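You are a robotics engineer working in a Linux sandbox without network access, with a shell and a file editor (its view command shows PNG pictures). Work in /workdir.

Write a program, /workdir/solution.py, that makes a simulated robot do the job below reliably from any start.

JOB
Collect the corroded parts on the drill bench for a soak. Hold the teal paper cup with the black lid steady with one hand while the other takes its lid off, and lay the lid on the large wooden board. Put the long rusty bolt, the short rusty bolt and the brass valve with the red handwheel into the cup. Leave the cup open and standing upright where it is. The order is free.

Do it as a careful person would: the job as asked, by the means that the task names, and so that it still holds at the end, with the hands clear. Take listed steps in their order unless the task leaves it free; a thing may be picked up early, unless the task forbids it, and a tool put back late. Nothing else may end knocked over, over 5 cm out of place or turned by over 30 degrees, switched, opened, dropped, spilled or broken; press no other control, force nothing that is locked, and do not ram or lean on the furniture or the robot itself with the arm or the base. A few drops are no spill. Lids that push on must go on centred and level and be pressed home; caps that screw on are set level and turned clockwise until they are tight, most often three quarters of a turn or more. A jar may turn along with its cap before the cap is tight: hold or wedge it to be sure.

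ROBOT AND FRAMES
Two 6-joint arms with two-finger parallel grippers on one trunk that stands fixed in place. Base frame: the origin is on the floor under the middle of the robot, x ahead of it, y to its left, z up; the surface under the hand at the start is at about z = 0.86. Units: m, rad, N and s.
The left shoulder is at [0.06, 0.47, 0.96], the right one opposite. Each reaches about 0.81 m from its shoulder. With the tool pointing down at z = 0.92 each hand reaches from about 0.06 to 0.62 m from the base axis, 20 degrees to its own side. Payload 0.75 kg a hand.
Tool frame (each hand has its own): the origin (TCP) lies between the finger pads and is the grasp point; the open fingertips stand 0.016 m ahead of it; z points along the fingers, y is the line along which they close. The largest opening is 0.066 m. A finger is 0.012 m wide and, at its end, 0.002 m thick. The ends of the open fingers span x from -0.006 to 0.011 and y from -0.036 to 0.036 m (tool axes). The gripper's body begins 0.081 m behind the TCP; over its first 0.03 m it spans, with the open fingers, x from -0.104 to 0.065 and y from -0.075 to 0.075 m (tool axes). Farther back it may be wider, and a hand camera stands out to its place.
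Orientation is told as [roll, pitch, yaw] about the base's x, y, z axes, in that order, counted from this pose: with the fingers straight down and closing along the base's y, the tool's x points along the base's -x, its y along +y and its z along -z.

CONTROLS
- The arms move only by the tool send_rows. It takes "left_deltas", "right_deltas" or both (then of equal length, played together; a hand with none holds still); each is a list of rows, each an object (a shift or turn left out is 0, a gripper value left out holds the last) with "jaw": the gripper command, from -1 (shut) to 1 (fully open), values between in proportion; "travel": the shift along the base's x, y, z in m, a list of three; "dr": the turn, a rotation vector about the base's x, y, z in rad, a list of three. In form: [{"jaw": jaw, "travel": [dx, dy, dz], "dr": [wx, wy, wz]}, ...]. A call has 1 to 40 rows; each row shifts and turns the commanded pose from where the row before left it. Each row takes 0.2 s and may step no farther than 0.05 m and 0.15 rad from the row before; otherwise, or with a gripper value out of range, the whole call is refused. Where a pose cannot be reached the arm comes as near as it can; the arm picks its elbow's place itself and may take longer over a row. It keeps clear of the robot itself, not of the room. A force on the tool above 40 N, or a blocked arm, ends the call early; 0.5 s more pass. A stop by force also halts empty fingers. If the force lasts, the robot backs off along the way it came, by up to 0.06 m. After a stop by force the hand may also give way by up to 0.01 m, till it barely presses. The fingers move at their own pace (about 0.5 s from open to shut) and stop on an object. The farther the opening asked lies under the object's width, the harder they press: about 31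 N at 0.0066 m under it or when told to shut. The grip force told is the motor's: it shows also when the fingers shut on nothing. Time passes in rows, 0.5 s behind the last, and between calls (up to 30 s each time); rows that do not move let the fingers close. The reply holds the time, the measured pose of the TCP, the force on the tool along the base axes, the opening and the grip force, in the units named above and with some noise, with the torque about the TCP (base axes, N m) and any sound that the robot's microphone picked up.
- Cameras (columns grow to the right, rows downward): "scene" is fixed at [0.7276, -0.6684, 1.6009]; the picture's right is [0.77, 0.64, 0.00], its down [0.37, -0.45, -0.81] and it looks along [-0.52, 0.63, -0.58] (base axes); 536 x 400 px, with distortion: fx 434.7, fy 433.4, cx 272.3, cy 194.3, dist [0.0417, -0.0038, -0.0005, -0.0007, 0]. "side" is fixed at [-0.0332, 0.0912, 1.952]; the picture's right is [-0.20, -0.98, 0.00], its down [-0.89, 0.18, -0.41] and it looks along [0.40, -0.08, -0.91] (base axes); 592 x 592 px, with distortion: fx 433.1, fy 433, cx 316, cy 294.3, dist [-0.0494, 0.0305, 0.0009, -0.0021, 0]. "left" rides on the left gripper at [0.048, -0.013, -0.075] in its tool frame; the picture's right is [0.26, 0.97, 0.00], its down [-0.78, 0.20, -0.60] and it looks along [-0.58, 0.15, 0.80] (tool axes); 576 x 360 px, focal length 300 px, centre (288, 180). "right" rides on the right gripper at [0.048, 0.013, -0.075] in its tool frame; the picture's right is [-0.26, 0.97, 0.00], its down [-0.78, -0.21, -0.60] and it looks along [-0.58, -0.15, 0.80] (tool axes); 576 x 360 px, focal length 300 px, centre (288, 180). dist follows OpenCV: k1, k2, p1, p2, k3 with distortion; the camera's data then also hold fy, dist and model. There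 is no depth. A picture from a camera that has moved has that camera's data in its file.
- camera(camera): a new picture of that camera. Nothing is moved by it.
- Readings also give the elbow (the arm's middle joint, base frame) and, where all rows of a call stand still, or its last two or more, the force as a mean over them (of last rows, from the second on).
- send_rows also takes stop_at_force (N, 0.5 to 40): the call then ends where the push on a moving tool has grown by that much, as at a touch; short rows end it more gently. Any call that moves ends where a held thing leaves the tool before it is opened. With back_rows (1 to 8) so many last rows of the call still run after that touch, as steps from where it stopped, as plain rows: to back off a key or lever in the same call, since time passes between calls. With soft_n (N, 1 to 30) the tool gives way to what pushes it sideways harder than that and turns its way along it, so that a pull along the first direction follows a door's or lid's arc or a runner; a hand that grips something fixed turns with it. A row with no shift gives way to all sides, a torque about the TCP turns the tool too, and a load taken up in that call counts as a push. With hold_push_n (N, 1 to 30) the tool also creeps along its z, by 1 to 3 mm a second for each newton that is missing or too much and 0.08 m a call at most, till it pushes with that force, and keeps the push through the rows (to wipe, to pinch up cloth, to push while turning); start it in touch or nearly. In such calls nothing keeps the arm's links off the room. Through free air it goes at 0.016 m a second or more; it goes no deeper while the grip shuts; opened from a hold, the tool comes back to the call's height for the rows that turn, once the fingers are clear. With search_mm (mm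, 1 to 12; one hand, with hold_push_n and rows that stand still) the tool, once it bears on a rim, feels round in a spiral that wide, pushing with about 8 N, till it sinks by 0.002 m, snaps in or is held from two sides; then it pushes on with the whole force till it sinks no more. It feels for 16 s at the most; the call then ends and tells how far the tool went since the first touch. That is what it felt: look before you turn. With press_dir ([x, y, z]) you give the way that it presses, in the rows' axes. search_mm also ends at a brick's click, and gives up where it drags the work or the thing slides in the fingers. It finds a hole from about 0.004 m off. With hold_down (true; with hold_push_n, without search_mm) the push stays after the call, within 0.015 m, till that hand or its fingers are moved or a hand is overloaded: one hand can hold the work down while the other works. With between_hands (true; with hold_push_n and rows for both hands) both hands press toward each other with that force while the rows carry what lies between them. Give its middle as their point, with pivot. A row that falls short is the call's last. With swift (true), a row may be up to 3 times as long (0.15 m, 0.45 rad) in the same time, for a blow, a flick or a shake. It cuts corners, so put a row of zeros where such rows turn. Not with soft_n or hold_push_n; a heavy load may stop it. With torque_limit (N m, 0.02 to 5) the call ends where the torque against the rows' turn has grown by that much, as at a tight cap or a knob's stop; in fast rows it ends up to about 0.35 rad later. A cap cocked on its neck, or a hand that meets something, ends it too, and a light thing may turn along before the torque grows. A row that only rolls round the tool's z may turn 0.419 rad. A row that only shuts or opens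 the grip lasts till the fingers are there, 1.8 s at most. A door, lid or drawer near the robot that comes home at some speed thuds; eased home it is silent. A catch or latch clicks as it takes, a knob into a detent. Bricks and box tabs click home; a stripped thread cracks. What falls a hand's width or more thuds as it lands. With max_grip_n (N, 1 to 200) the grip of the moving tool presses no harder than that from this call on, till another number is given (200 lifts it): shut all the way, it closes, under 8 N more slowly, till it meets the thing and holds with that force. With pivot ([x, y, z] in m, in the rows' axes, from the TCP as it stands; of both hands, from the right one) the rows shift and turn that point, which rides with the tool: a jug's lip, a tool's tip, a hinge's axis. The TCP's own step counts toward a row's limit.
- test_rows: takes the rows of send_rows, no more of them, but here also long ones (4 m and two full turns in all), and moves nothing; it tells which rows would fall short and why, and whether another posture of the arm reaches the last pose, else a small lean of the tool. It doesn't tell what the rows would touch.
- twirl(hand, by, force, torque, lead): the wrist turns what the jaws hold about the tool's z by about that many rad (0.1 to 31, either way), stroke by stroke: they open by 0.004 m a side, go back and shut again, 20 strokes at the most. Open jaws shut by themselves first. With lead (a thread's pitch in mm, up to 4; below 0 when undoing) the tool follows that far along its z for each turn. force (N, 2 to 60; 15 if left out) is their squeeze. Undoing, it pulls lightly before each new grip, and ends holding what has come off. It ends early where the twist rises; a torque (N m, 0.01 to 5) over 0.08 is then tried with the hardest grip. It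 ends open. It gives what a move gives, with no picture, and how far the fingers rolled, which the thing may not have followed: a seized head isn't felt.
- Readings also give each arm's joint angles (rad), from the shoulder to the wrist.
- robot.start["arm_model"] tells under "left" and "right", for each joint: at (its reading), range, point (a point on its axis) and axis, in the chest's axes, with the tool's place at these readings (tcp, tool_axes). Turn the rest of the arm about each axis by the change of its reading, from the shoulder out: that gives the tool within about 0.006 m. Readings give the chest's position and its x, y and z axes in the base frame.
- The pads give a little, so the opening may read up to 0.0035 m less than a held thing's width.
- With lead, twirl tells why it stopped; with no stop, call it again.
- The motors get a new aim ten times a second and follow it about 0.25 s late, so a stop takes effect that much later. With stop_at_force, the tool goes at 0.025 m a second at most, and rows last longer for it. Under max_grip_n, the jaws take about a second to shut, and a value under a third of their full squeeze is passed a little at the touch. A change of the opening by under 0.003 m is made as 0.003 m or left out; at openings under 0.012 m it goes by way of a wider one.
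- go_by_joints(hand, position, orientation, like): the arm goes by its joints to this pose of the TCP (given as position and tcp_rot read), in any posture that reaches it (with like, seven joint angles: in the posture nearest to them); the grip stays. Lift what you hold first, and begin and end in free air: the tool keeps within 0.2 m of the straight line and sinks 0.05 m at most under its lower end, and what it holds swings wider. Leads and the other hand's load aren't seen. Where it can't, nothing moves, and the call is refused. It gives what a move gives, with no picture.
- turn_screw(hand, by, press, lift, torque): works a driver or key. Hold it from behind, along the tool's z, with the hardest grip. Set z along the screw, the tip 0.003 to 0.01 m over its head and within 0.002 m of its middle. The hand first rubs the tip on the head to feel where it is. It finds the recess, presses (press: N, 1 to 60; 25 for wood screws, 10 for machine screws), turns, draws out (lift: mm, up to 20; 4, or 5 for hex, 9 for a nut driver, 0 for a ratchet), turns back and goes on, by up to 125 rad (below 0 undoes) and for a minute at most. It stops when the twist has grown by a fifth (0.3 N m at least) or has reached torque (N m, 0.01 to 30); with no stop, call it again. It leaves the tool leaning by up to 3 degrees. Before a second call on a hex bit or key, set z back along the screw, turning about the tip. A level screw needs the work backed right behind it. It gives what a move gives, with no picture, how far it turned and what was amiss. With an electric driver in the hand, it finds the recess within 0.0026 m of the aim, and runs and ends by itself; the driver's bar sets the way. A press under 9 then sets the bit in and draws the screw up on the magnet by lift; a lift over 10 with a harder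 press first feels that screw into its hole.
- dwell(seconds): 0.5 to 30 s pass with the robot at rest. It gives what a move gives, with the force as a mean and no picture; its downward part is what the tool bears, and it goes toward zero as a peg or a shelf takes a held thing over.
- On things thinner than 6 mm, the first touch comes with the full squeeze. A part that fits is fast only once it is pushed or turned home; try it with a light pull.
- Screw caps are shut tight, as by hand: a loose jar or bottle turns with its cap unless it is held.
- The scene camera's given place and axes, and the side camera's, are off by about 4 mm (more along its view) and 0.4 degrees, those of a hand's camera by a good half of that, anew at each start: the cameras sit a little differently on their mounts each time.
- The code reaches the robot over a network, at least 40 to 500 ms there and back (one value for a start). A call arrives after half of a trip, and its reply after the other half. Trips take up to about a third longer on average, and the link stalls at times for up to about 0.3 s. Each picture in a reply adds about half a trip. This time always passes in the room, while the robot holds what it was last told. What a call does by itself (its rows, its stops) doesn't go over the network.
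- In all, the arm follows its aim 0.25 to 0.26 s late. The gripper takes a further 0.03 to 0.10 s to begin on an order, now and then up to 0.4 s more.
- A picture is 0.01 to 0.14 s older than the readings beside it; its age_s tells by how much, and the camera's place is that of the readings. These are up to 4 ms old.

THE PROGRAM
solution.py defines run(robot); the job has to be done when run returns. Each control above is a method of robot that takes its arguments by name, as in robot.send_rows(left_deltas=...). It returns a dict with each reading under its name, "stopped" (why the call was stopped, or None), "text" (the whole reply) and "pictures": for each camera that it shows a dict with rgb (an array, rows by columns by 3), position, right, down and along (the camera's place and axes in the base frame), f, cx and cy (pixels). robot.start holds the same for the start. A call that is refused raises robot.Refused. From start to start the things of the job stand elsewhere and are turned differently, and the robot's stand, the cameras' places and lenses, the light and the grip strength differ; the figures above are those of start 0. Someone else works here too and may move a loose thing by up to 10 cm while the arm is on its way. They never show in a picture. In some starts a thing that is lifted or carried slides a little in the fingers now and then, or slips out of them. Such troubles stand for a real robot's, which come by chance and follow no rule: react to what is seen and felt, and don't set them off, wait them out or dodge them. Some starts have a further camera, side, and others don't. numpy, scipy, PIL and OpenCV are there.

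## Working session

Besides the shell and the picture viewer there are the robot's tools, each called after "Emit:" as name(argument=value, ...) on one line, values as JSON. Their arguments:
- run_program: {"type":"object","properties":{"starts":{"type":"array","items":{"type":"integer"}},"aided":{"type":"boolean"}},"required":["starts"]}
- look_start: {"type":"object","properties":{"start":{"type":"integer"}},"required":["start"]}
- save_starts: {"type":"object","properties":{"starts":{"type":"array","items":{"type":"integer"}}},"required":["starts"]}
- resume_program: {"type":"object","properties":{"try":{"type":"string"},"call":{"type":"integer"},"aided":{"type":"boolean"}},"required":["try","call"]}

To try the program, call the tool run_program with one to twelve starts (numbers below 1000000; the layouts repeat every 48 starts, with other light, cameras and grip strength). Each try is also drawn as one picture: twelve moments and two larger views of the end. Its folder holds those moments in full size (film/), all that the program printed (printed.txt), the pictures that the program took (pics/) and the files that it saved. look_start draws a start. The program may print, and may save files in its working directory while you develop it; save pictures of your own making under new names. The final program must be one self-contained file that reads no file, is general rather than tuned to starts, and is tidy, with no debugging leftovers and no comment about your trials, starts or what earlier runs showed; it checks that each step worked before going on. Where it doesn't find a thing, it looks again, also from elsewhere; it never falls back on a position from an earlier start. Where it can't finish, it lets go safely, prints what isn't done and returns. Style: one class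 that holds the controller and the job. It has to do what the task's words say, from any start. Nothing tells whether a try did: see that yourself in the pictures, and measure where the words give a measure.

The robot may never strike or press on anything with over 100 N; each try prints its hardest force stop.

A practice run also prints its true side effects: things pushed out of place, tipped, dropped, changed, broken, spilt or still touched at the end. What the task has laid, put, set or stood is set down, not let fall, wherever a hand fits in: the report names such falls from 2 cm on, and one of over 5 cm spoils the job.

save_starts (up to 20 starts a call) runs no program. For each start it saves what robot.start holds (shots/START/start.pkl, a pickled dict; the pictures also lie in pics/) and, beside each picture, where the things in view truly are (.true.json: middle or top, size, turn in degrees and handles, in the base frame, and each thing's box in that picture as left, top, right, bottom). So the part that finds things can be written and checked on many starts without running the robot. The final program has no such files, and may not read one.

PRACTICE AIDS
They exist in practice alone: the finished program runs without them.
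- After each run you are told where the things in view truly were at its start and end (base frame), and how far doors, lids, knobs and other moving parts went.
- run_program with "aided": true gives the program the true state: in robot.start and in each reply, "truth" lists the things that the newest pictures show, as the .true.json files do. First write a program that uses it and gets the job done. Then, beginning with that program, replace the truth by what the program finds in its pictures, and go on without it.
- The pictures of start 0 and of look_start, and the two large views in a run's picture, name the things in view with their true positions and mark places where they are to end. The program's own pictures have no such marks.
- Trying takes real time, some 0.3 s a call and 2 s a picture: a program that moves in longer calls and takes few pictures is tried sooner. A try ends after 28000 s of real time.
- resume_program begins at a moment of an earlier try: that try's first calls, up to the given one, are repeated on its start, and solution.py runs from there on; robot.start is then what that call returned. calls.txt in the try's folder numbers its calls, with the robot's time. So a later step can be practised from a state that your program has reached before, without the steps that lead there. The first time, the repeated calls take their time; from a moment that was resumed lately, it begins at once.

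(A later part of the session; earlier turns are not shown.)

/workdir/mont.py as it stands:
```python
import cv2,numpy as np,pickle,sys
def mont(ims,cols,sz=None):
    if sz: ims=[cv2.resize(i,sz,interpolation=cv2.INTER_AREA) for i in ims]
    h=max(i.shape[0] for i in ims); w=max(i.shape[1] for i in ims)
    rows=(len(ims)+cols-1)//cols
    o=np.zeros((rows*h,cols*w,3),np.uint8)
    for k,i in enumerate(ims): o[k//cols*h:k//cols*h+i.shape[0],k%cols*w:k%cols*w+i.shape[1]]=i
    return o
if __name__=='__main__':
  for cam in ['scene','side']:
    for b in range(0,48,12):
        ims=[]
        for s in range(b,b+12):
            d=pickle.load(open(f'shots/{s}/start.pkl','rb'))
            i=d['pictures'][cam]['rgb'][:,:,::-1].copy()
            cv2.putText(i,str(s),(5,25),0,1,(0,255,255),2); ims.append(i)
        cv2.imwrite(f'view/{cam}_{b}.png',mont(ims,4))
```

```bash
cd /workdir && cat runs/061_start126/printed.txt | tail -5; tail -60 runs/061_start126/log.txt | cut -c1-220; ls runs/061_start126 runs/061_start126/film; cat devrun.py
```

```text
Not done, or not seen to be: leaving the cup upright in its place
151   264  <pick(right,valve) {end=3.14 roll=0.00 tilt=0.25 lean=0.00} from 135 cup[385,47,941]y-87t0 valve[294,-329,977]y-74t1
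151   264   OFFBENCH [286,-337,1032]
152   265   OFFBENCH [286,-337,1031]
153   267   OFFBENCH [297,-123,1063]
161   277   hover valve 2 dip 17.0 q [85. 85. 31.] F 15.0
166   288  <put_in_cup({end=3.14 roll=0.00 tilt=0.25 lean=0.00}) True from 151 cup[386,48,941]y-86t0 valve[386,51,922]y-117t85
167   290  <free_from_part() True from 166 cup[385,48,941]y-86t0 valve[386,51,921]y-115t85
172   297    notice right w0.076
172   297   <look_at([379,45,942],0.24) view from 167 
172   297   shows right 1 0 [22,-14,161] cold 0.11
172   297  <lies_in_cup(valve) True from 167 cup[386,48,941]y-86t0 valve[386,51,918]y-107t85
172   297  INCUP 172 -99 v[-3,0,918]y-107t85
172   297 <collect(valve) True from 135 cup[386,48,941]y-86t0 valve[386,51,918]y-107t85
178   307   notice right w0.076 l:[-12,-12]1d f0.45m0.01b0.01c0.20
182   313   notice right w0.076 l:[-6,-3]-0d f0.93m0.06b0.07c0.29
187   325   inhand long bolt send_rows [-11,-4,13] op 0.0116 9.8 dip 75 xup -0.25 t 3
188   326   closed r [332,-131,878] F [-2.  4.  6.] op 0.0116 10.1 cup[386,48,941]y-86t0 long bolt[344,-124,868]y-135t3
190   329   closed r [332,-132,878] F [-2.  4.  7.] op 0.0109 32.7 cup[386,48,941]y-86t0 long bolt[344,-125,868]y-135t3
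192   334  <pick(right,long bolt) {end=3.14 roll=0.00 tilt=0.25 lean=0.00} from 172 cup[386,48,941]y-86t0 long bolt[351,-156,956]y-135t3
195   340   inhand long bolt go_by_joints [-6,5,16] op 0.0109 33.1 dip 15 xup 0.97 t 86
198   343   hover long bolt 6 dip 10.0 q [93. 93. 19.] F 8.0
201   352  <put_in_cup({end=3.14 roll=0.00 tilt=0.25 lean=0.00}) True from 192 cup[386,48,941]y-86t0 long bolt[400,39,920]y-134t90
202   353  <free_from_part() True from 201 cup[386,48,941]y-86t0 long bolt[400,39,920]y-137t90
207   360    notice right w0.076
207   360   <look_at([379,45,942],0.24) view from 202 
207   360   shows right 1 1 [22,-13,159] cold 0.12
207   360  <lies_in_cup(long bolt) True from 202 cup[386,48,941]y-86t0 long bolt[400,39,920]y-140t90
207   360  INCUP 207 -99 v[-3,1,910]y-99t85 l[7,15,920]y-140t90
207   360 <collect(long bolt) True from 172 cup[386,48,941]y-86t0 long bolt[400,39,920]y-140t90
214   373   notice right w0.076 s:[-3,-1]0d f0.74m0.02b0.04c0.20
217   377   notice right w0.076 s:[-5,-4]0d f0.93m0.06b0.15c0.41
223   392   inhand short bolt send_rows [-12,-6,13] op 0.0287 8.9 dip 76 xup -0.24 t 4
224   393   closed r [260,-259,878] F [-8. -5. 28.] op 0.0286 8.0 cup[386,48,941]y-86t0 short bolt[272,-249,868]y-122t4
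225   394   NOTE send_rows stopped in row 1 (right hand): the force on the to []
227   398   closed r [259,-257,878] F [ 1. -0.  0.] op 0.0109 32.8 cup[386,48,941]y-86t0 short bolt[270,-246,868]y-123t3
229   402  <pick(right,short bolt) {end=3.14 roll=0.00 tilt=0.25 lean=0.00} from 207 cup[386,48,941]y-86t0 short bolt[285,-259,956]y-123t4
229   402   OFFBENCH [279,-264,957]
231   407   inhand short bolt go_by_joints [-10,5,15] op 0.0107 32.6 dip 7 xup 0.99 t 93
235   411   hover short bolt 4 dip 13.0 q [95. 93. 30.] F 14.0
238   420  <put_in_cup({end=3.14 roll=0.00 tilt=0.25 lean=0.00}) True from 229 cup[387,48,941]y-86t0 short bolt[373,38,905]y-64t90
239   421  <free_from_part() True from 238 cup[387,48,941]y-86t0 short bolt[373,38,905]y-57t90
244   428    notice right w0.076
244   428   <look_at([379,45,942],0.24) view from 239 
244   428   shows right 1 2 [21,-13,162] cold 0.13
244   428  <lies_in_cup(short bolt) True from 239 cup[387,48,941]y-86t0 short bolt[373,38,905]y59t90
244   428  INCUP 244 -99 v[-3,0,910]y-99t85 l[7,15,920]y66t90 s[12,-12,905]y59t90
244   428 <collect(short bolt) True from 207 cup[387,48,941]y-86t0 short bolt[373,38,905]y59t90
249   437  <rest(right) True from 244 
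256   445   sight left False False [379,45,941] [0.  0.1] cup[374,55,941]y-85t0
258   451  <release_cup() None from 249 cup[361,65,930]y-132t110 short bolt[325,66,943]y-27t85
258   451  <release_cup() None from 258 cup[361,65,930]y-132t110 short bolt[325,66,943]y-27t85
259   451  sight left False False [379,45,941] [0.  0.1] cup[361,65,930]y-132t110
262   455   sight left False False [379,45,941] [0.  0.1] cup[392,136,897]y-131t85
265   460   sight left False False [379,45,941] [0.  0.1] cup[392,136,897]y-131t85
268   464   sight left False False [379,45,941] [0.  0.1] cup[392,136,897]y-131t85
271   469   sight left False False [379,45,941] [0.  0.1] cup[392,136,897]y-131t85
271   469  <calibrate(left,1) False from 259 
275   476  <rest(left) True from 271 
275   476 <leave_cup() False from 244 cup[392,136,897]y-131t85 short bolt[368,165,887]y-17t61
275   476 END [] cpu44 cup[392,136,897]y-131t85 lid[559,-103,898]y-142t0 valve[365,146,891]y159t1 long bolt[372,121,887]y-23t77 short bolt[368,165,887]y-17t61
runs/061_start126:
calls.txt
colours.pkl
film
film.png
log.txt
pics
prep.pkl
printed.txt
snap114.pkl
snap172.pkl
snap207.pkl
snap244.pkl
snap78.pkl
solution.py
views.pkl

runs/061_start126/film:
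00_0s.png
01_24s.png
02_50s.png
03_75s.png
04_101s.png
05_130s.png
06_164s.png
07_203s.png
08_255s.png
09_317s.png
10_391s.png
11_476s.png
"""dev wrapper: builds the program from src/ and adds logging against the truth"""
import glob,pickle,time,traceback,sys
exec(compile(''.join(open(f).read() for f in sorted(glob.glob('/workdir/src/[a-y]_*.py'))),'/workdir/main.py','exec'))
open('/workdir/main.py','w').write(''.join(open(f).read() for f in sorted(glob.glob('/workdir/src/[a-z]_*.py'))))
np.set_printoptions(precision=4,suppress=True,linewidth=220)
A=np.array
SHORT={'paper coffee cup':'cup','cup lid':'lid','oak board':'board','long rusty bolt':'long bolt','short rusty bolt':'short bolt','tarnished brass valve':'valve'}
def mm(v): return str((A(v)*1000).round(0).astype(int).tolist()).replace(' ','')
class Dev(SoakJob):
    def __init__(s,robot):
        s.truth={}; s.n=0; s.depth=0; s.keep=[]; s.watch=()
        if 'pictures' not in robot.start or 'scene' not in robot.start['pictures']: robot.start['pictures']={'scene':None,'side':None}
        s.take(robot.start); super().__init__(robot)
    def take(s,r):
        for t in r.get('truth',[]): s.truth[SHORT.get(t['name'],t['name'])]=t
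    def p(s,*a):
        with open('log.txt','a') as f: print(f"{s.n:3d} {s.reading['time']:5.0f}"+' '*s.depth,*a,file=f)
    def tr(s,*names): return ' '.join(f"{n}{mm(s.truth[n]['centre'])}y{s.truth[n]['yaw']:.0f}t{s.truth[n]['tilt']}" for n in names or ('cup','lid') if n in s.truth)
    def show(s,h,tag=''):
        p,R=s.pose(h); s.p(tag,h[0],mm(p),'F',np.round(s.reading[h+'_contact_force'],0),'op',s.opening(h),s.reading[h+'_grasp_force'],s.tr(*s.watch))
    def call(s,control,**k):
        try: r=super().call(control,**k)
        except s.robot.Refused as e: s.p('REFUSED',control,e,*([np.degrees(s.joints(k['hand'])).round(),np.degrees(np.delete(k['like'],2)*joint_signs(k['hand'])).round()] if 'hand' in k else [])); raise
        s.n+=1; s.take(r)
        extra=[l for l in r['text'].split('\n') if not l.startswith(('left_','right_','time','chest','stops so far')) and 'joints allow' not in l and control!='camera']
        if extra or r['stopped']: s.p('NOTE',control,(r['stopped'] or '')[:50],[e[:50] for e in extra if 'stopped' not in e],*([mm(s.pose(k['hand'])[0]),np.degrees(s.joints(k['hand'])).round(),s.reading[k['hand']+'_contact_force']] if 'hand' in k else []))
        s.track(control)
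        return r
    def track(s,control):
        name=s.watch[1] if len(s.watch)>1 else 'lid'; t=s.truth.get(name)
        for h in SIDE:
            if t and s.opening(h)<.034 and s.reading[h+'_grasp_force']>5:
                p,R=s.pose(h); c=(A(t['centre'])-p)@R
                if norm(c)<.1 and (getattr(s,'inhand',None) is None or norm(c-s.inhand)>.009): s.inhand=c; s.p('inhand',name,control,mm(c),'op',s.opening(h),s.reading[h+'_grasp_force'],'dip',round(np.degrees(np.arcsin(-R[2,2]))),'xup',round(R[2,0],2),'t',t['tilt'])
    def look(s,camera,picture=None):
        v=super().look(camera,picture); v.camera=camera; v.n=s.n; v.truth=dict(s.truth); return v
    def sight_cup(s,v):
        c=s.cup; ok=super().sight_cup(v); s.p('sight',v.camera,ok,norm(s.cup-c)>.02,mm(on_cup(s.cup,0,.0785,0)),np.degrees(s.cup[3:]).round(1),s.tr('cup')); return ok
    def cal(s):
        for h in SIDE:
            e=s.errors(h); sd=np.sqrt(np.diag(s.doubt))[ARM_STATE[h]]; s.p('cal',h,np.degrees(e[:6]).round(2),(e[6:9]*1000).round(1),'sd',np.degrees(sd[:6]).round(2),(sd[6:9]*1000).round(1))
    def dump(s,name='snap'):
        d={k:v for k,v in vars(s).items() if k not in('robot','views','keep') and not callable(v)}; d['reading']={k:v for k,v in s.reading.items() if k!='pictures'}
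        pickle.dump(d,open(name+'.pkl','wb'))
    def restore(s,path):
        d=pickle.load(open(path,'rb')); d.pop('reading'); vars(s).update(d)
    def dump_views(s):
        for v in s.views: s.place_view(v)
        pickle.dump(s.colours,open('colours.pkl','wb'))
        pickle.dump([{k:(x.astype(np.uint8) if k=='rgb' else x) for k,x in vars(v).items() if k not in('light','red','blue','teal','bench','wood','grey','cold','brown','rust','brass','wheel')} for v in s.views],open('views.pkl','wb'))
def _short(x):
    if isinstance(x,SimpleNamespace): return '{'+' '.join(f'{k}={v:.2f}' for k,v in vars(x).items() if k in('end','roll','tilt','lean','heading') )+'}' if not hasattr(x,'rgb') else 'view'
    if isinstance(x,np.ndarray): return mm(x) if x.size<4 else '..'
    return '' if callable(x) else str(x)
def _wrap(n):
    f=getattr(SoakJob,n)
    def g(s,*a,**k):
        if n=='pick': s.watch=('cup',a[1])
        elif n in('take_lid','lay_lid','hold_cup','move_cup'): s.watch=()
        s.depth+=1; t0=time.process_time(); n0=s.n
        try: r=f(s,*a,**k)
        finally: s.depth-=1
        if s.n>n0 or r is False or r is None: s.p(f'<{n}({",".join(map(_short,a))})',_short(r),f'from {n0}',s.tr(*s.watch) if n not in('look_at','survey','calibrate','rest') else '')
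        if n=='lies_in_cup': s.p('INCUP',s.views[-1].n,round(np.degrees(s.wheel)),*[k[0]+mm((A(s.truth[k]['centre'])-s.truth['cup']['centre']+[0,0,.941])@about_z(s.wheel))+f"y{s.truth[k]['yaw']:.0f}t{s.truth[k]['tilt']}" for k in PARTS if (k==a[0] or k not in s.wanted) and k in s.truth])
        if n=='calibrate' and a[0]=='right' and a[1]>1: s.cal()
        if n in('prepare',): s.p('drill',mm(s.drill),s.truth.get('drill press table',{}).get('centre')); s.dump('prep')
        if n in('hold_cup','bring_cup_in_reach','open_cup','collect') and s.n>n0: s.dump(f'snap{s.n}')
        return r
    setattr(Dev,n,g)
for _n in 'prepare calibrate survey find_board look_at hold_cup release_cup move_cup regrip_cup bring_cup_in_reach take_lid lay_lid lid_on_board open_cup pick put_in_cup free_from_part hand_for collect rest leave_cup lies_in_cup draw_lid cup_stays'.split(): _wrap(_n)
def _notice(s,v):
    old=dict(s.parts); SoakJob.notice(s,v); out=[]
    for n in PARTS:
        p=s.parts.get(n); t=s.truth.get(n)
        if p is not old.get(n):
            if p is None: out.append(n[0]+':LOST'); continue
            a=(np.degrees(p.heading)-t['yaw'])%360-180 if t else 0
            if n=='valve': a=(a+90)%180-90
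            out.append(f"{n[0]}:{mm(p.place-t['centre'][:2]) if t else '?'}{a:.0f}d"+(f' r{p.roll:.0f}' if p.roll else '')+f' f{p.found:.2f}m{p.missed:.2f}b{p.beside:.2f}c{p.clear:.2f}')
    v.noticed=(s.cup,s.cup_height,old); s.p('notice',v.camera,f'w{s.wood.max():.3f}',*out)
Dev.notice=_notice
def _stays(s,g):
    h=g.hand; old=s.load[h].copy(); r=SoakJob.hold_stays(s,g); v=s.views[-1]; v.tag='hover'; v.name=g.name; v.load=old; v.tool=s.pose(h)
    s.p('hover' if r else 'SLID',g.name,mm(norm(s.load[h]-old).max()),'dip',np.degrees(np.arcsin(-np.cos(g.end)*g.hold[1][2,0])).round(),'q',np.degrees(s.joints(h)[2:5]).round(),'F',norm(s.reading[h+'_contact_force']).round())
    return r
Dev.hold_stays=_stays
def _into(s):
    v=SoakJob.look_into_cup(s)
    if v: v.tag='incup'; v.cup=s.cup; v.wheel_heading=s.wheel; s.p('shows',v.camera,*count_in_cup(v,s.cup),mm(v.place-on_cup(s.cup,0,CUP_RIM,0)),'cold',(v.cold&(v.light<-.25))[through_mouth(v,s.cup)[0]].mean().round(2))
    return v
Dev.look_into_cup=_into
def _gbj(s,h,q):
    if s.load[h] is not None:
        xs=[(lambda p,R,_:(p+R@s.load[h][:,:3].mean(0)))(*forward(h,k)) for k in np.linspace(s.joints(h),q,8)]; k=min(xs,key=lambda p:p[0])
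        if k[0]<.30: s.p('OFFBENCH',mm(k))
    return SoakJob.go_by_joints(s,h,q)
Dev.go_by_joints=_gbj
def _close(s,h,*a):
    r=SoakJob.close(s,h,*a); s.show(h,'closed'); return r
Dev.close=_close
def _attempt(s,step,*a):
    try: return step(*a)
    except Exception: s.p('ERROR',traceback.format_exc()[-900:]); print('ERROR in',step); return False
Dev.attempt=_attempt
def main(robot,f=None):
    j=Dev(robot)
    try: (f or Dev.work)(j)
    except Exception: j.p(traceback.format_exc()); raise
    finally: j.p('END',j.wanted,f'cpu{time.process_time():.0f}',j.tr('cup','lid',*PARTS)); j.dump_views()
```

```bash
cd /workdir && sed -n '244,262p' runs/061_start126/calls.txt | cut -c1-260; grep -nE "closed l|regrip|hold_cup|move_cup|sight" runs/061_start126/log.txt | cut -c1-200; cat vv.py vl.py exp.py; ls runs/061_start126/pics | tail -12
```

```text
244 428.5 s camera
245 430.4 s go_by_joints
246 432.0 s go_by_joints
247 433.6 s go_by_joints
248 435.2 s go_by_joints
249 436.6 s dwell
250 438.0 s send_rows
251 439.3 s send_rows
252 440.6 s send_rows
253 441.8 s send_rows
254 443.3 s send_rows
255 445.4 s send_rows
256 445.8 s camera
257 449.1 s send_rows
258 450.8 s send_rows
259 451.2 s camera
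260 453.9 s go_by_joints
261 455.2 s dwell
262 455.7 s camera
1:  5     9   sight left True False [382,38,941] [-0. -0.] cup[386,49,941]y-86t0
2: 11    19   sight left True False [374,40,941] [-0. -0.] cup[386,49,941]y-86t0
3: 16    28   sight left True False [371,41,941] [-0. -0.] cup[386,49,941]y-86t0
4: 19    34   sight left True False [372,41,941] [-0. -0.] cup[386,49,941]y-86t0
7: 28    50   sight right True False [376,45,941] [-0.  -0.1] cup[386,49,941]y-86t0
8: 34    60   sight right True False [377,46,941] [ 0.  -0.1] cup[386,49,941]y-86t0
9: 39    69   sight right True False [379,47,941] [ 0.  -0.1] cup[386,49,941]y-86t0
10: 44    78   sight right True False [379,47,941] [ 0.  -0.1] cup[386,49,941]y-86t0
28: 64   112   sight left True False [379,48,941] [ 0.  -0.1] cup[386,49,941]y-86t0
29: 66   116   sight left True False [379,48,941] [ 0.  -0.1] cup[386,49,941]y-86t0
30: 71   123   sight left True False [379,48,941] [ 0.  -0.1] cup[386,49,941]y-86t0
31: 77   134   closed l [368,52,890] F [ 1. -1. -8.] op 0.0585 11.6 cup[385,47,943]y-86t0 lid[385,47,1034]y-86t0
32: 78   135  <hold_cup() True from 56 cup[385,47,941]y-86t1 lid[385,48,1032]y-86t1
33: 83   142   sight right True False [379,46,941] [-0.1  0.1] cup[385,47,941]y-86t0
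47:128   224  closed l [365,55,887] F [  3. -11.  -3.] op 0.0576 11.9 cup[385,48,941]y-86t0 lid[559,-103,898]y-142t0
48:132   229 <regrip_cup() True from 118 cup[385,46,941]y-87t0 lid[559,-103,898]y-142t0
49:135   232  sight right True False [379,45,941] [0.  0.1] cup[385,46,941]y-87t0
104:256   445   sight left False False [379,45,941] [0.  0.1] cup[374,55,941]y-85t0
107:259   451  sight left False False [379,45,941] [0.  0.1] cup[361,65,930]y-132t110
108:262   455   sight left False False [379,45,941] [0.  0.1] cup[392,136,897]y-131t85
109:265   460   sight left False False [379,45,941] [0.  0.1] cup[392,136,897]y-131t85
110:268   464   sight left False False [379,45,941] [0.  0.1] cup[392,136,897]y-131t85
111:271   469   sight left False False [379,45,941] [0.  0.1] cup[392,136,897]y-131t85
"""vv.py RUN:n,n,.. ... : montage of the program's views by call number"""
import sys,pickle,cv2,glob,os,numpy as np
from mont import mont
ims=[]
for a in sys.argv[1:]:
    run,ns=a.split(':'); run=sorted(glob.glob(f'runs/{run}*'))[-1]; ns=list(map(int,ns.split(',')))
    vs=pickle.load(open(run+'/views.pkl','rb'))
    for n in ns:
        v=min(vs,key=lambda v:abs(v['n']-n)); i=v['rgb'][...,::-1].copy(); i=(255*(i/255.)**.8).astype(np.uint8)
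        s=float(os.environ.get('S',.7)); i=cv2.resize(i,None,fx=s,fy=s,interpolation=cv2.INTER_AREA)
        cv2.putText(i,f"{run[-3:]} {v['n']}",(5,18),0,.6,(0,255,255),2); ims.append(i)
cv2.imwrite('view/c.png',mont(ims,int(os.environ.get('C',4))))
from devrun import *
from mont import mont
def load(run):
    run=sorted(glob.glob(f'runs/{run}*'))[-1]
    V=[SimpleNamespace(**v) for v in pickle.load(open(f'{run}/views.pkl','rb'))]
    C=pickle.load(open(f'{run}/colours.pkl','rb'))
    for v in V:
        v.rgb=v.rgb.astype(np.float32); colours=bench_colours(v); bench=np.median(C.get(v.camera,[BENCH_COLOUR]),0)
        balance(v,bench*(np.median(colours[:,1])/bench[1] if len(colours)>100 else 1))
    return V
def at(V,n): return min(V,key=lambda v:abs(v.n-n))
def bgr(v): return v.rgb[...,::-1].astype(np.uint8).copy()
def save(ims,c=3,s=1): cv2.imwrite('view/c.png',mont([cv2.resize(i,None,fx=s,fy=s,interpolation=cv2.INTER_AREA) for i in ims],c))
from devrun import *
def resume(j,path):
    j.restore('/workdir/runs/'+path+'.pkl'); j.depth=0; j.lid_loose=False
    if not hasattr(j,'board') or j.board is None: j.board=fit_board(j.wood_votes)
def verbose(j):
    p0,R0=j.pose('left')
    for n in ('glide','open','close'):
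        def w(h,*a,_f=getattr(j,n),_n=n,**k):
            r=_f(h,*a,**k)
            p,R=j.pose(h); tip=p+TIP*R[:,2]-j.opening(h)/2*R[:,1]*np.sign(R[2,1]); d=tip-on_cup(j.cup,0,CUP_RIM,0)
            j.p(_n,r,f'tip r{norm(d[:2])*1000:.1f} b{np.degrees(heading_of(d)):.0f} z{d[2]*1000:.1f}',j.opening(h),j.reading[h+'_grasp_force'],j.tr(),'L',mm(j.pose('left')[0]-p0),np.degrees(turn_between(R0,j.pose('left')[1])).round(1),j.opening('left')); return r
        setattr(j,n,w)
def goto(j,h,q):
    place,axes,_=forward(h,q)
    try:
        j.robot.go_by_joints
        r=j.call("go_by_joints", hand=h, position=place.tolist(),orientation=Rotation.from_matrix(axes @ TOOL_DOWN).as_euler("xyz").tolist(),like=np.insert(q * joint_signs(h), 2, 0).tolist())
        j.p('went',np.degrees(q).round(),np.degrees(j.read_joints(h)).round()); return True
    except j.robot.Refused: return False
297_left.json
297_left.png
300_left.json
300_left.png
303_left.json
303_left.png
306_left.json
306_left.png
310_left.json
310_left.png
313_left.json
313_left.png
```

```bash
cd /workdir && cat src/a_geometry.py
```

```text
"""Takes the lid off the paper cup, lays it on the board and puts the corroded parts into the cup.

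The left hand holds the cup and the right hand does the rest. Both arms are first calibrated by
looking at the cup; from then on every pose is a true pose in the base frame (m, rad, N).
"""
import re
from contextlib import suppress
from functools import reduce
from itertools import chain, islice, product
from operator import attrgetter
from types import SimpleNamespace

import cv2
import numpy as np
from scipy.ndimage import map_coordinates
from scipy.optimize import least_squares
from scipy.spatial import cKDTree
from scipy.spatial.transform import Rotation

# ---------------------------------------------------------------------------------- the robot

UP = np.array([0.0, 0.0, 1.0])
SIDE = {"left": 1, "right": -1}
OTHER = {"left": "right", "right": "left"}
SHOULDER = {hand: np.array([0.06, 0.47 * side, 0.96]) for hand, side in SIDE.items()}
UPPER_ARM, FOREARM, HAND = np.array([0.05955, 0.0, 0.3]), 0.3, 0.1998
# The joints stay inside their ranges and the elbow bent: a stretched arm misreads the force on its tool.
JOINT_LOW = np.array([-2.95, -1.71, 0.58, -2.95, -1.73, -2.95])
JOINT_HIGH = np.array([2.95, 1.12, 2.9, 2.95, 2.1, 2.95])
BENT = 0.95                             # with a straighter elbow the arm moves slowly
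JOINT_SWEEP = np.array([0.6, 0.6, 0.45, 0.15, 0.2, 0.12])    # m that the hand moves for a rad
REST = np.array([0.0, -0.7, 1.7, 0.0, 1.9, 0.0])
TOOL_DOWN = np.diag([-1.0, 1.0, -1.0])
WIDE, TIP = 0.066, 0.016                # the full opening; the fingertips' lead on the TCP

# The right hand's camera in the tool frame (columns: right, down, along); the left is its mirror.
CAMERA_PLACE = np.array([0.0476, 0.0127, -0.0747])
CAMERA_AXES = np.array([[-0.256, -0.7758, -0.5767], [0.9667, -0.2054, -0.1528], [0.0, -0.5966, 0.8025]])
# Four edges of the open fingers in that camera: both ends (column, row, tool y) and the outer side.
FINGER_EDGES = (((175.3, 143.0, -0.0385), (116.9, 174.3, -0.044), 1),
                ((196.9, 175.2, -0.0345), (179.8, 259.6, -0.0355), -1),
                ((405.5, 88.4, 0.0385), (490.5, 94.6, 0.044), -1),
                ((395.1, 135.8, 0.0345), (442.2, 224.3, 0.0355), 1))
# Sections of a finger (z, x from, x to, thickness) and the outline of the gripper's body.
FINGER = ((TIP, -0.006, 0.006, 0.003), (-0.002, -0.009, 0.01, 0.007),
          (-0.02, -0.0125, 0.0145, 0.012), (-0.05, -0.02, 0.023, 0.022))
GRIPPER = np.array([(x, y, z) for z, xs, ys in (
    (-0.081, (-0.025, 0.03), (-0.072, -0.036, 0.0, 0.036, 0.072)),
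    (-0.125, (-0.025, 0.03), (-0.072, 0.072)),
    (-0.078, (0.063,), (-0.02, 0.0, 0.02)),
    (-0.105, (-0.104, -0.06), (-0.022, 0.0, 0.022)),
    (-0.14, (-0.12, -0.06, 0.05), (-0.025, 0.025))) for x in xs for y in ys])

# The estimate: for each arm its joint offsets and its camera's shift and turn; then the cup.
ARM_STATE = {"left": slice(0, 12), "right": slice(12, 24)}
CUP_STATE = slice(24, 29)
ARM_DOUBT = [0.02, 0.008, 0.005, 0.06, 0.04, 0.06, 0.0015, 0.0015, 0.003, 0.004, 0.004, 0.004]

# --------------------------------------------------------------------------------- the things

TABLE = 0.86
BENCH_COLOUR = (212, 184, 151)
CELL = 0.004                            # the step of the bench's map
MAP = np.stack(np.broadcast_arrays(np.arange(0.2, 0.88, CELL)[:, None], np.arange(-0.7, 1.0, CELL), TABLE), -1)
# A cup's pose is the middle of the teal wall's foot and the lean of its axis: x, y, z, ax, ay.
CUP_FOOT, CUP_RADIUS, CUP_FLARE, CUP_WALL = TABLE + 0.0025, 0.0305, 0.0838, 0.155
CUP_GRIP, CUP_SQUASH = 14, 0.11         # the force that the cup is held with, and how it flattens it
CUP_GRIP_HEIGHT = TABLE + 0.028
CUP_LEAD = 0.015                        # how far the held cup's axis lies ahead of the TCP
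CUP_RIM, LID_RADIUS, LID_TOP, LID_HEIGHT = 0.1595, 0.046, 0.041, 0.017
LID_DIP, LID_LEAD = 0.21, 0.045         # the fingers' dip under the lid; its middle's lead on the TCP
LID_JUT = 0.024                         # how far the loose lid is drawn over the rim
# The printed dots: five rows of twelve, every second row staggered, with a wider gap at the seam.
DOT_ROWS, DOT_RADIUS, DOT_FLARE = np.array([0.0168, 0.0371, 0.1059, 0.1262, 0.1465]), 0.03145, 0.0864
DOT_ANGLES = 0.5066 * (np.arange(12) + np.arange(5)[:, None] % 2 / 2)
# The parts, in the order in which they go in: how far from its middle each is gripped; the opening to take
# and to release it with; the openings at which it is held; the rolls about its length at which it can rest; its place in
# the cup, with x toward the valve's wheel; its shape as balls (x, y, z, radius) and as drums (axis, from,
# to, radius, whether reddish). Each lies along its x, a bolt's head foremost.
PARTS = {"valve": SimpleNamespace(
    grip=0.024, wide=0.052, held=(0.022, 0.04), rolls=[0, 1.44, np.pi], spot=np.zeros(3),
    balls=np.array([(-0.022, 0, 0, 0.0155), (-0.008, 0, 0, 0.013), (0.008, 0, 0, 0.013), (0.022, 0, 0, 0.0155),
                    (0, 0, 0.017, 0.011)]
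                   + [(0.0175 * np.cos(a), 0.0175 * np.sin(a), 0.038, 0.003) for a in np.arange(16) * np.pi / 8]),
    drums=[(0, -0.035, -0.022, 0.016, False), (0, 0.022, 0.035, 0.016, False), (0, -0.03, 0.03, 0.012, False),
           (2, 0.0, 0.022, 0.011, False), (2, 0.035, 0.041, 0.02, True)])}
PARTS.update({name: SimpleNamespace(
    grip=0.005, wide=0.034, held=(0.006, 0.024), rolls=[0], spot=np.array([0.005, 0.02 * side, 0]),
    balls=np.array([(x, 0, 0, 0.006) for x in np.linspace(0.005 - half, half - 0.011, count)]
                   + [(half - 0.007, 0, 0.001, 0.0095)]),
    drums=[(0, -half, half, 0.006, True), (0, half - 0.008, half, 0.0103, True)])
    for name, half, count, side in (("long bolt", 0.054, 16, 1), ("short bolt", 0.039, 11, -1))})
BOARD_TOP, BOARD_SIZE = TABLE + 0.03, np.array([0.26, 0.15])
# The drill press as boxes about its spindle: base, table, vise, vise screw, chuck, head, feed lever.
DRILL = np.array([[-0.12, -0.095, TABLE, 0.2, 0.095, 0.897], [-0.085, -0.085, 1.025, 0.085, 0.085, 1.05],
                  [-0.08, -0.04, 1.0, 0.2, 0.04, 1.09], [-0.148, -0.032, 1.038, -0.08, 0.032, 1.102],
                  [-0.03, -0.03, 1.09, 0.2, 0.03, 1.3], [-0.08, -0.08, 1.27, 0.3, 0.08, 1.6],
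                  [-0.092, -0.12, 1.19, 0.15, -0.08, 1.44]])
DRILL_PLACES = np.array(list(product(np.arange(0.52, 0.67, 0.01), np.arange(0.2, 0.9, 0.01), [0])))
DRILL_BACK = 0.3                        # how far its spindle stands behind the bench's front edge
CLUTTER = np.array([[0.2, -1, TABLE, 1, 1, TABLE + 0.06]])   # the layer in which loose things may lie
SEARCH_SPOTS = np.array(list(product((0.08, 0.22, 0.36), (-0.1, -0.3, 0.1, -0.48, 0.28))))    # from that edge
# The wall, the robot's mast and the bases of its arms.
ROOM = np.array([[0.86, -2, 0, 2, 2, 3], [-1, -0.12, 0, 0.0, 0.12, 3],
                 [-0.04, 0.37, 0, 0.14, 0.57, 1.0], [-0.04, -0.57, 0, 0.14, -0.37, 1.0]])


# ------------------------------------------------------------------------------------ geometry

def norm(vector):
    return np.linalg.norm(vector, axis=-1)


def unit(vector):
    return vector / (norm(vector)[..., None] + 1e-12)


def turn(rotation_vector):
    return cv2.Rodrigues(np.array(rotation_vector, float))[0]


def turn_between(first, second):
    return Rotation.from_matrix(second @ first.T).as_rotvec()


def about_z(angle):
    c, s = np.cos(angle), np.sin(angle)
    return np.array([[c, -s, 0], [s, c, 0], [0, 0, 1]])


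def about_y(angle):
    c, s = np.cos(angle), np.sin(angle)
    return np.array([[c, 0, s], [0, 1, 0], [-s, 0, c]])


def level(heading):
    """The level unit vector(s) of a heading."""
    return np.stack([np.cos(heading), np.sin(heading), np.zeros_like(heading)], -1)


def heading_of(vector):
    return np.arctan2(vector[1], vector[0])


def tool_axes(heading, dip, roll=0.0):
    """Fingers along the heading, dipping; at roll 0 they close level and the camera is below."""
    return about_z(heading) @ about_y(dip + np.pi / 2) @ about_z(roll)


def slope(function, at, step=1e-5):
    """The Jacobian of a function, by differences."""
    value = function(at)
    return np.stack([(function(at + step * e) - value) / step for e in np.eye(len(at))], -1)


def forward(hand, q):
    """The TCP, the tool's axes and the elbow at the joint angles q."""
    base = about_z(q[0])
    elbow = SHOULDER[hand] + base @ about_y(q[1]) @ UPPER_ARM
    forearm = base @ about_y(q[1] + q[2])
    axes = forearm @ about_z(q[3]) @ about_y(q[4]) @ about_z(q[5])
    return elbow + FOREARM * forearm[:, 2] + HAND * axes[:, 2], axes, elbow


def inverse(hand, place, axes):
    """The joint angles of a pose, for each of the wrist's two postures that is within range."""
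    wrist = place - HAND * axes[:, 2] - SHOULDER[hand]
    upper, crook = norm(UPPER_ARM), np.arctan2(UPPER_ARM[0], UPPER_ARM[2])
    cosine = (wrist @ wrist - upper ** 2 - FOREARM ** 2) / (2 * upper * FOREARM)
    if abs(cosine) > 1:
        return []
    bend = np.arccos(cosine)
    lean = (np.arctan2(norm(wrist[:2]), wrist[2]) - crook
            - np.arctan2(FOREARM * np.sin(bend), upper + FOREARM * cosine))
    arm = [heading_of(wrist), lean, bend + crook]
    m = (about_z(arm[0]) @ about_y(arm[1] + arm[2])).T @ axes
    both = [np.array(arm + [np.arctan2(s * m[1, 2], s * m[0, 2]), s * np.arccos(np.clip(m[2, 2], -1, 1)),
                            np.arctan2(s * m[2, 1], -s * m[2, 0])]) for s in (1, -1)]
    return [q for q in both if np.all((q > JOINT_LOW) & (q < JOINT_HIGH))]


def straight(hand, q, place, axes, step=0.02, jump=0.4):
    """The joint path along a straight line from q to a pose, or None if the arm can't follow it."""
    start, start_axes, _ = forward(hand, q)
    twist = turn_between(start_axes, axes)
    count = int(max(norm(place - start) / step, norm(twist) / (5 * step))) + 1
    path = []
    for share in np.arange(1, count + 1) / count:
        near = [p for p in inverse(hand, start + share * (place - start), turn(share * twist) @ start_axes)
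                if np.abs(p - q).max() < jump]
        if not near:
            return None
        q = near[0]
        path.append(q)
    return path


def joint_signs(hand):
    return np.array([-SIDE[hand], 1, 1, -SIDE[hand], 1, -SIDE[hand]])


def joint_play(hand, q):
    """By how much each motor's aim must lead the joint to move it down, and to move it up."""
    place, axes, _ = forward(hand, q)
    reach = norm((place - HAND * axes[:, 2] - SHOULDER[hand])[:2])
    return (np.array([-0.002, -0.095 * reach, -0.011, -0.003, -0.002, -0.003]),
            np.array([0.002, -0.012 * reach, 0.002, 0.003, 0.002, 0.003]))


def finger_points(opening, side):
    return np.array([(x, side * (opening / 2 + y), z) for z, *xs, thick in FINGER for x in xs for y in (0, thick)])


def camera_mount(hand):
    mirror = np.diag([1, -SIDE[hand], 1])
    return mirror @ CAMERA_PLACE, mirror @ CAMERA_AXES @ np.diag([-SIDE[hand], 1, 1])


def camera_pose(hand, read_q, errors):
    """Where a hand's camera truly is, given the joint readings and that arm's estimated errors."""
    place, axes, _ = forward(hand, read_q + errors[:6])
    seat, seat_axes = camera_mount(hand)
    return place + axes @ (seat + seat_axes @ errors[6:9]), axes @ seat_axes @ turn(errors[9:])


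def arm_balls(hand, q, opening, load=None):
    """The arm as balls (x, y, z, radius), with those of a load that are given in the tool frame."""
    place, axes, elbow = forward(hand, q)
    tool = np.vstack([finger_points(opening, 1), finger_points(opening, -1), GRIPPER])
    tool = np.c_[tool, np.zeros(len(tool))]
    if load is not None:
        tool = np.vstack([tool, load])
    wrist = place - HAND * axes[:, 2]
    links = np.vstack([np.linspace(elbow, wrist, 7), np.linspace(SHOULDER[hand], elbow, 5)[2:-1],
                       wrist + np.outer([0.045, 0.09], axes[:, 2])])
    return np.vstack([np.c_[place + tool[:, :3] @ axes.T, tool[:, 3]], np.c_[links, np.full(len(links), 0.04)]])


def gap_to_boxes(balls, boxes):
    """The least gap between balls and upright boxes (low corner, high corner)."""
    if not len(boxes):
        return np.inf
    out = np.maximum(boxes[:, :3] - balls[:, None, :3], balls[:, None, :3] - boxes[:, 3:])
    return ((norm(np.maximum(out, 0)) + np.minimum(out.max(-1), 0)).min(1) - balls[:, 3]).min()


def gap_to_balls(balls, others):
    if not len(others):
        return np.inf
    return (norm(balls[:, None, :3] - others[:, :3]) - balls[:, None, 3] - others[:, 3]).min()


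def least_circle(points, radii):
    """The middle and radius of the least level circle about these balls."""
    outline = points[:, None, :2] + radii[:, None, None] * level(np.arange(12) * np.pi / 6)[:, :2]
    middle, radius = cv2.minEnclosingCircle(np.float32(1000 * outline.reshape(-1, 2)))
    return np.r_[middle, 0] / 1000, radius / 1000


def cup_axes(cup):
    axis = unit(np.array([cup[3], cup[4], 1.0]))
    first = unit(np.cross([0, 1, 0], axis))
    return np.c_[first, np.cross(axis, first), axis]


def cup_frame(cup, squash):
    """The cup's axes as a grip flattens them; the squash is its direction, as long as its share."""
    return (np.eye(3) - np.outer(squash, unit(squash))) @ cup_axes(cup)


def on_cup(cup, angle, height, radius=None, squash=0 * UP):
    """Points of the cup's wall, or at another radius about its axis."""
    radius = CUP_RADIUS + CUP_FLARE * height if radius is None else radius
    local = np.stack(np.broadcast_arrays(radius * np.cos(angle), radius * np.sin(angle), height), -1)
    return cup[:3] + local @ cup_frame(cup, squash).T


def gap_to_cup(balls, cup, height):
    local = (balls[:, :3] - cup[:3]) @ cup_axes(cup)
    aside = norm(local[:, :2]) - np.minimum(CUP_RADIUS + 0.1 * local[:, 2], LID_RADIUS)
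    above = local[:, 2] - height
    inside = np.minimum(np.maximum(aside, above), 0)
    return (np.hypot(np.maximum(aside, 0), np.maximum(above, 0)) + inside - balls[:, 3]).min()


def cup_balls(cup):
    heights = np.linspace(0.03, CUP_RIM - 0.01, 5)
    return np.c_[on_cup(cup, 0, heights, 0), CUP_RADIUS + 0.004 + CUP_FLARE * heights]


def lid_balls(middle, axes):
    """The lid as a ring of balls in the plane of the first two axes."""
    return np.c_[middle + 0.035 * level(np.arange(10) * np.pi / 5) @ axes.T, np.full(10, 0.013)]


def part_pose(part):
    """The origin and axes of a part that rests on its support, rolled about its length."""
    balls, axes = PARTS[part.name].balls, about_z(part.heading) @ turn([part.roll, 0, 0])
    return np.r_[part.place, part.support - (balls[:, :3] @ axes[2] - balls[:, 3]).min()], axes


def placed_balls(name, origin, axes):
    balls = PARTS[name].balls
    return np.c_[origin + balls[:, :3] @ axes.T, balls[:, 3]]


def part_balls(part):
    return placed_balls(part.name, *part_pose(part))


def in_tool(balls, place, axes):
    return np.c_[(balls[:, :3] - place) @ axes, balls[:, 3]]
```

```bash
cd /workdir && S=1 C=2 python vv.py 061_start126:71,256,259 && sed -n '118,135p' runs/061_start126/calls.txt | tr '\n' ';'
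```

```text
118 208.3 s camera;119 210.1 s send_rows;120 211.4 s send_rows;121 212.7 s send_rows;122 214.0 s send_rows;123 215.7 s send_rows;124 217.4 s send_rows;125 218.8 s send_rows;126 220.9 s send_rows;127 222.5 s send_rows;128 223.5 s send_rows;129 224.8 s send_rows;130 226.1 s send_rows;131 227.4 s send_rows;132 228.8 s send_rows;133 231.1 s go_by_joints;134 232.5 s dwell;135 232.9 s camera;
```

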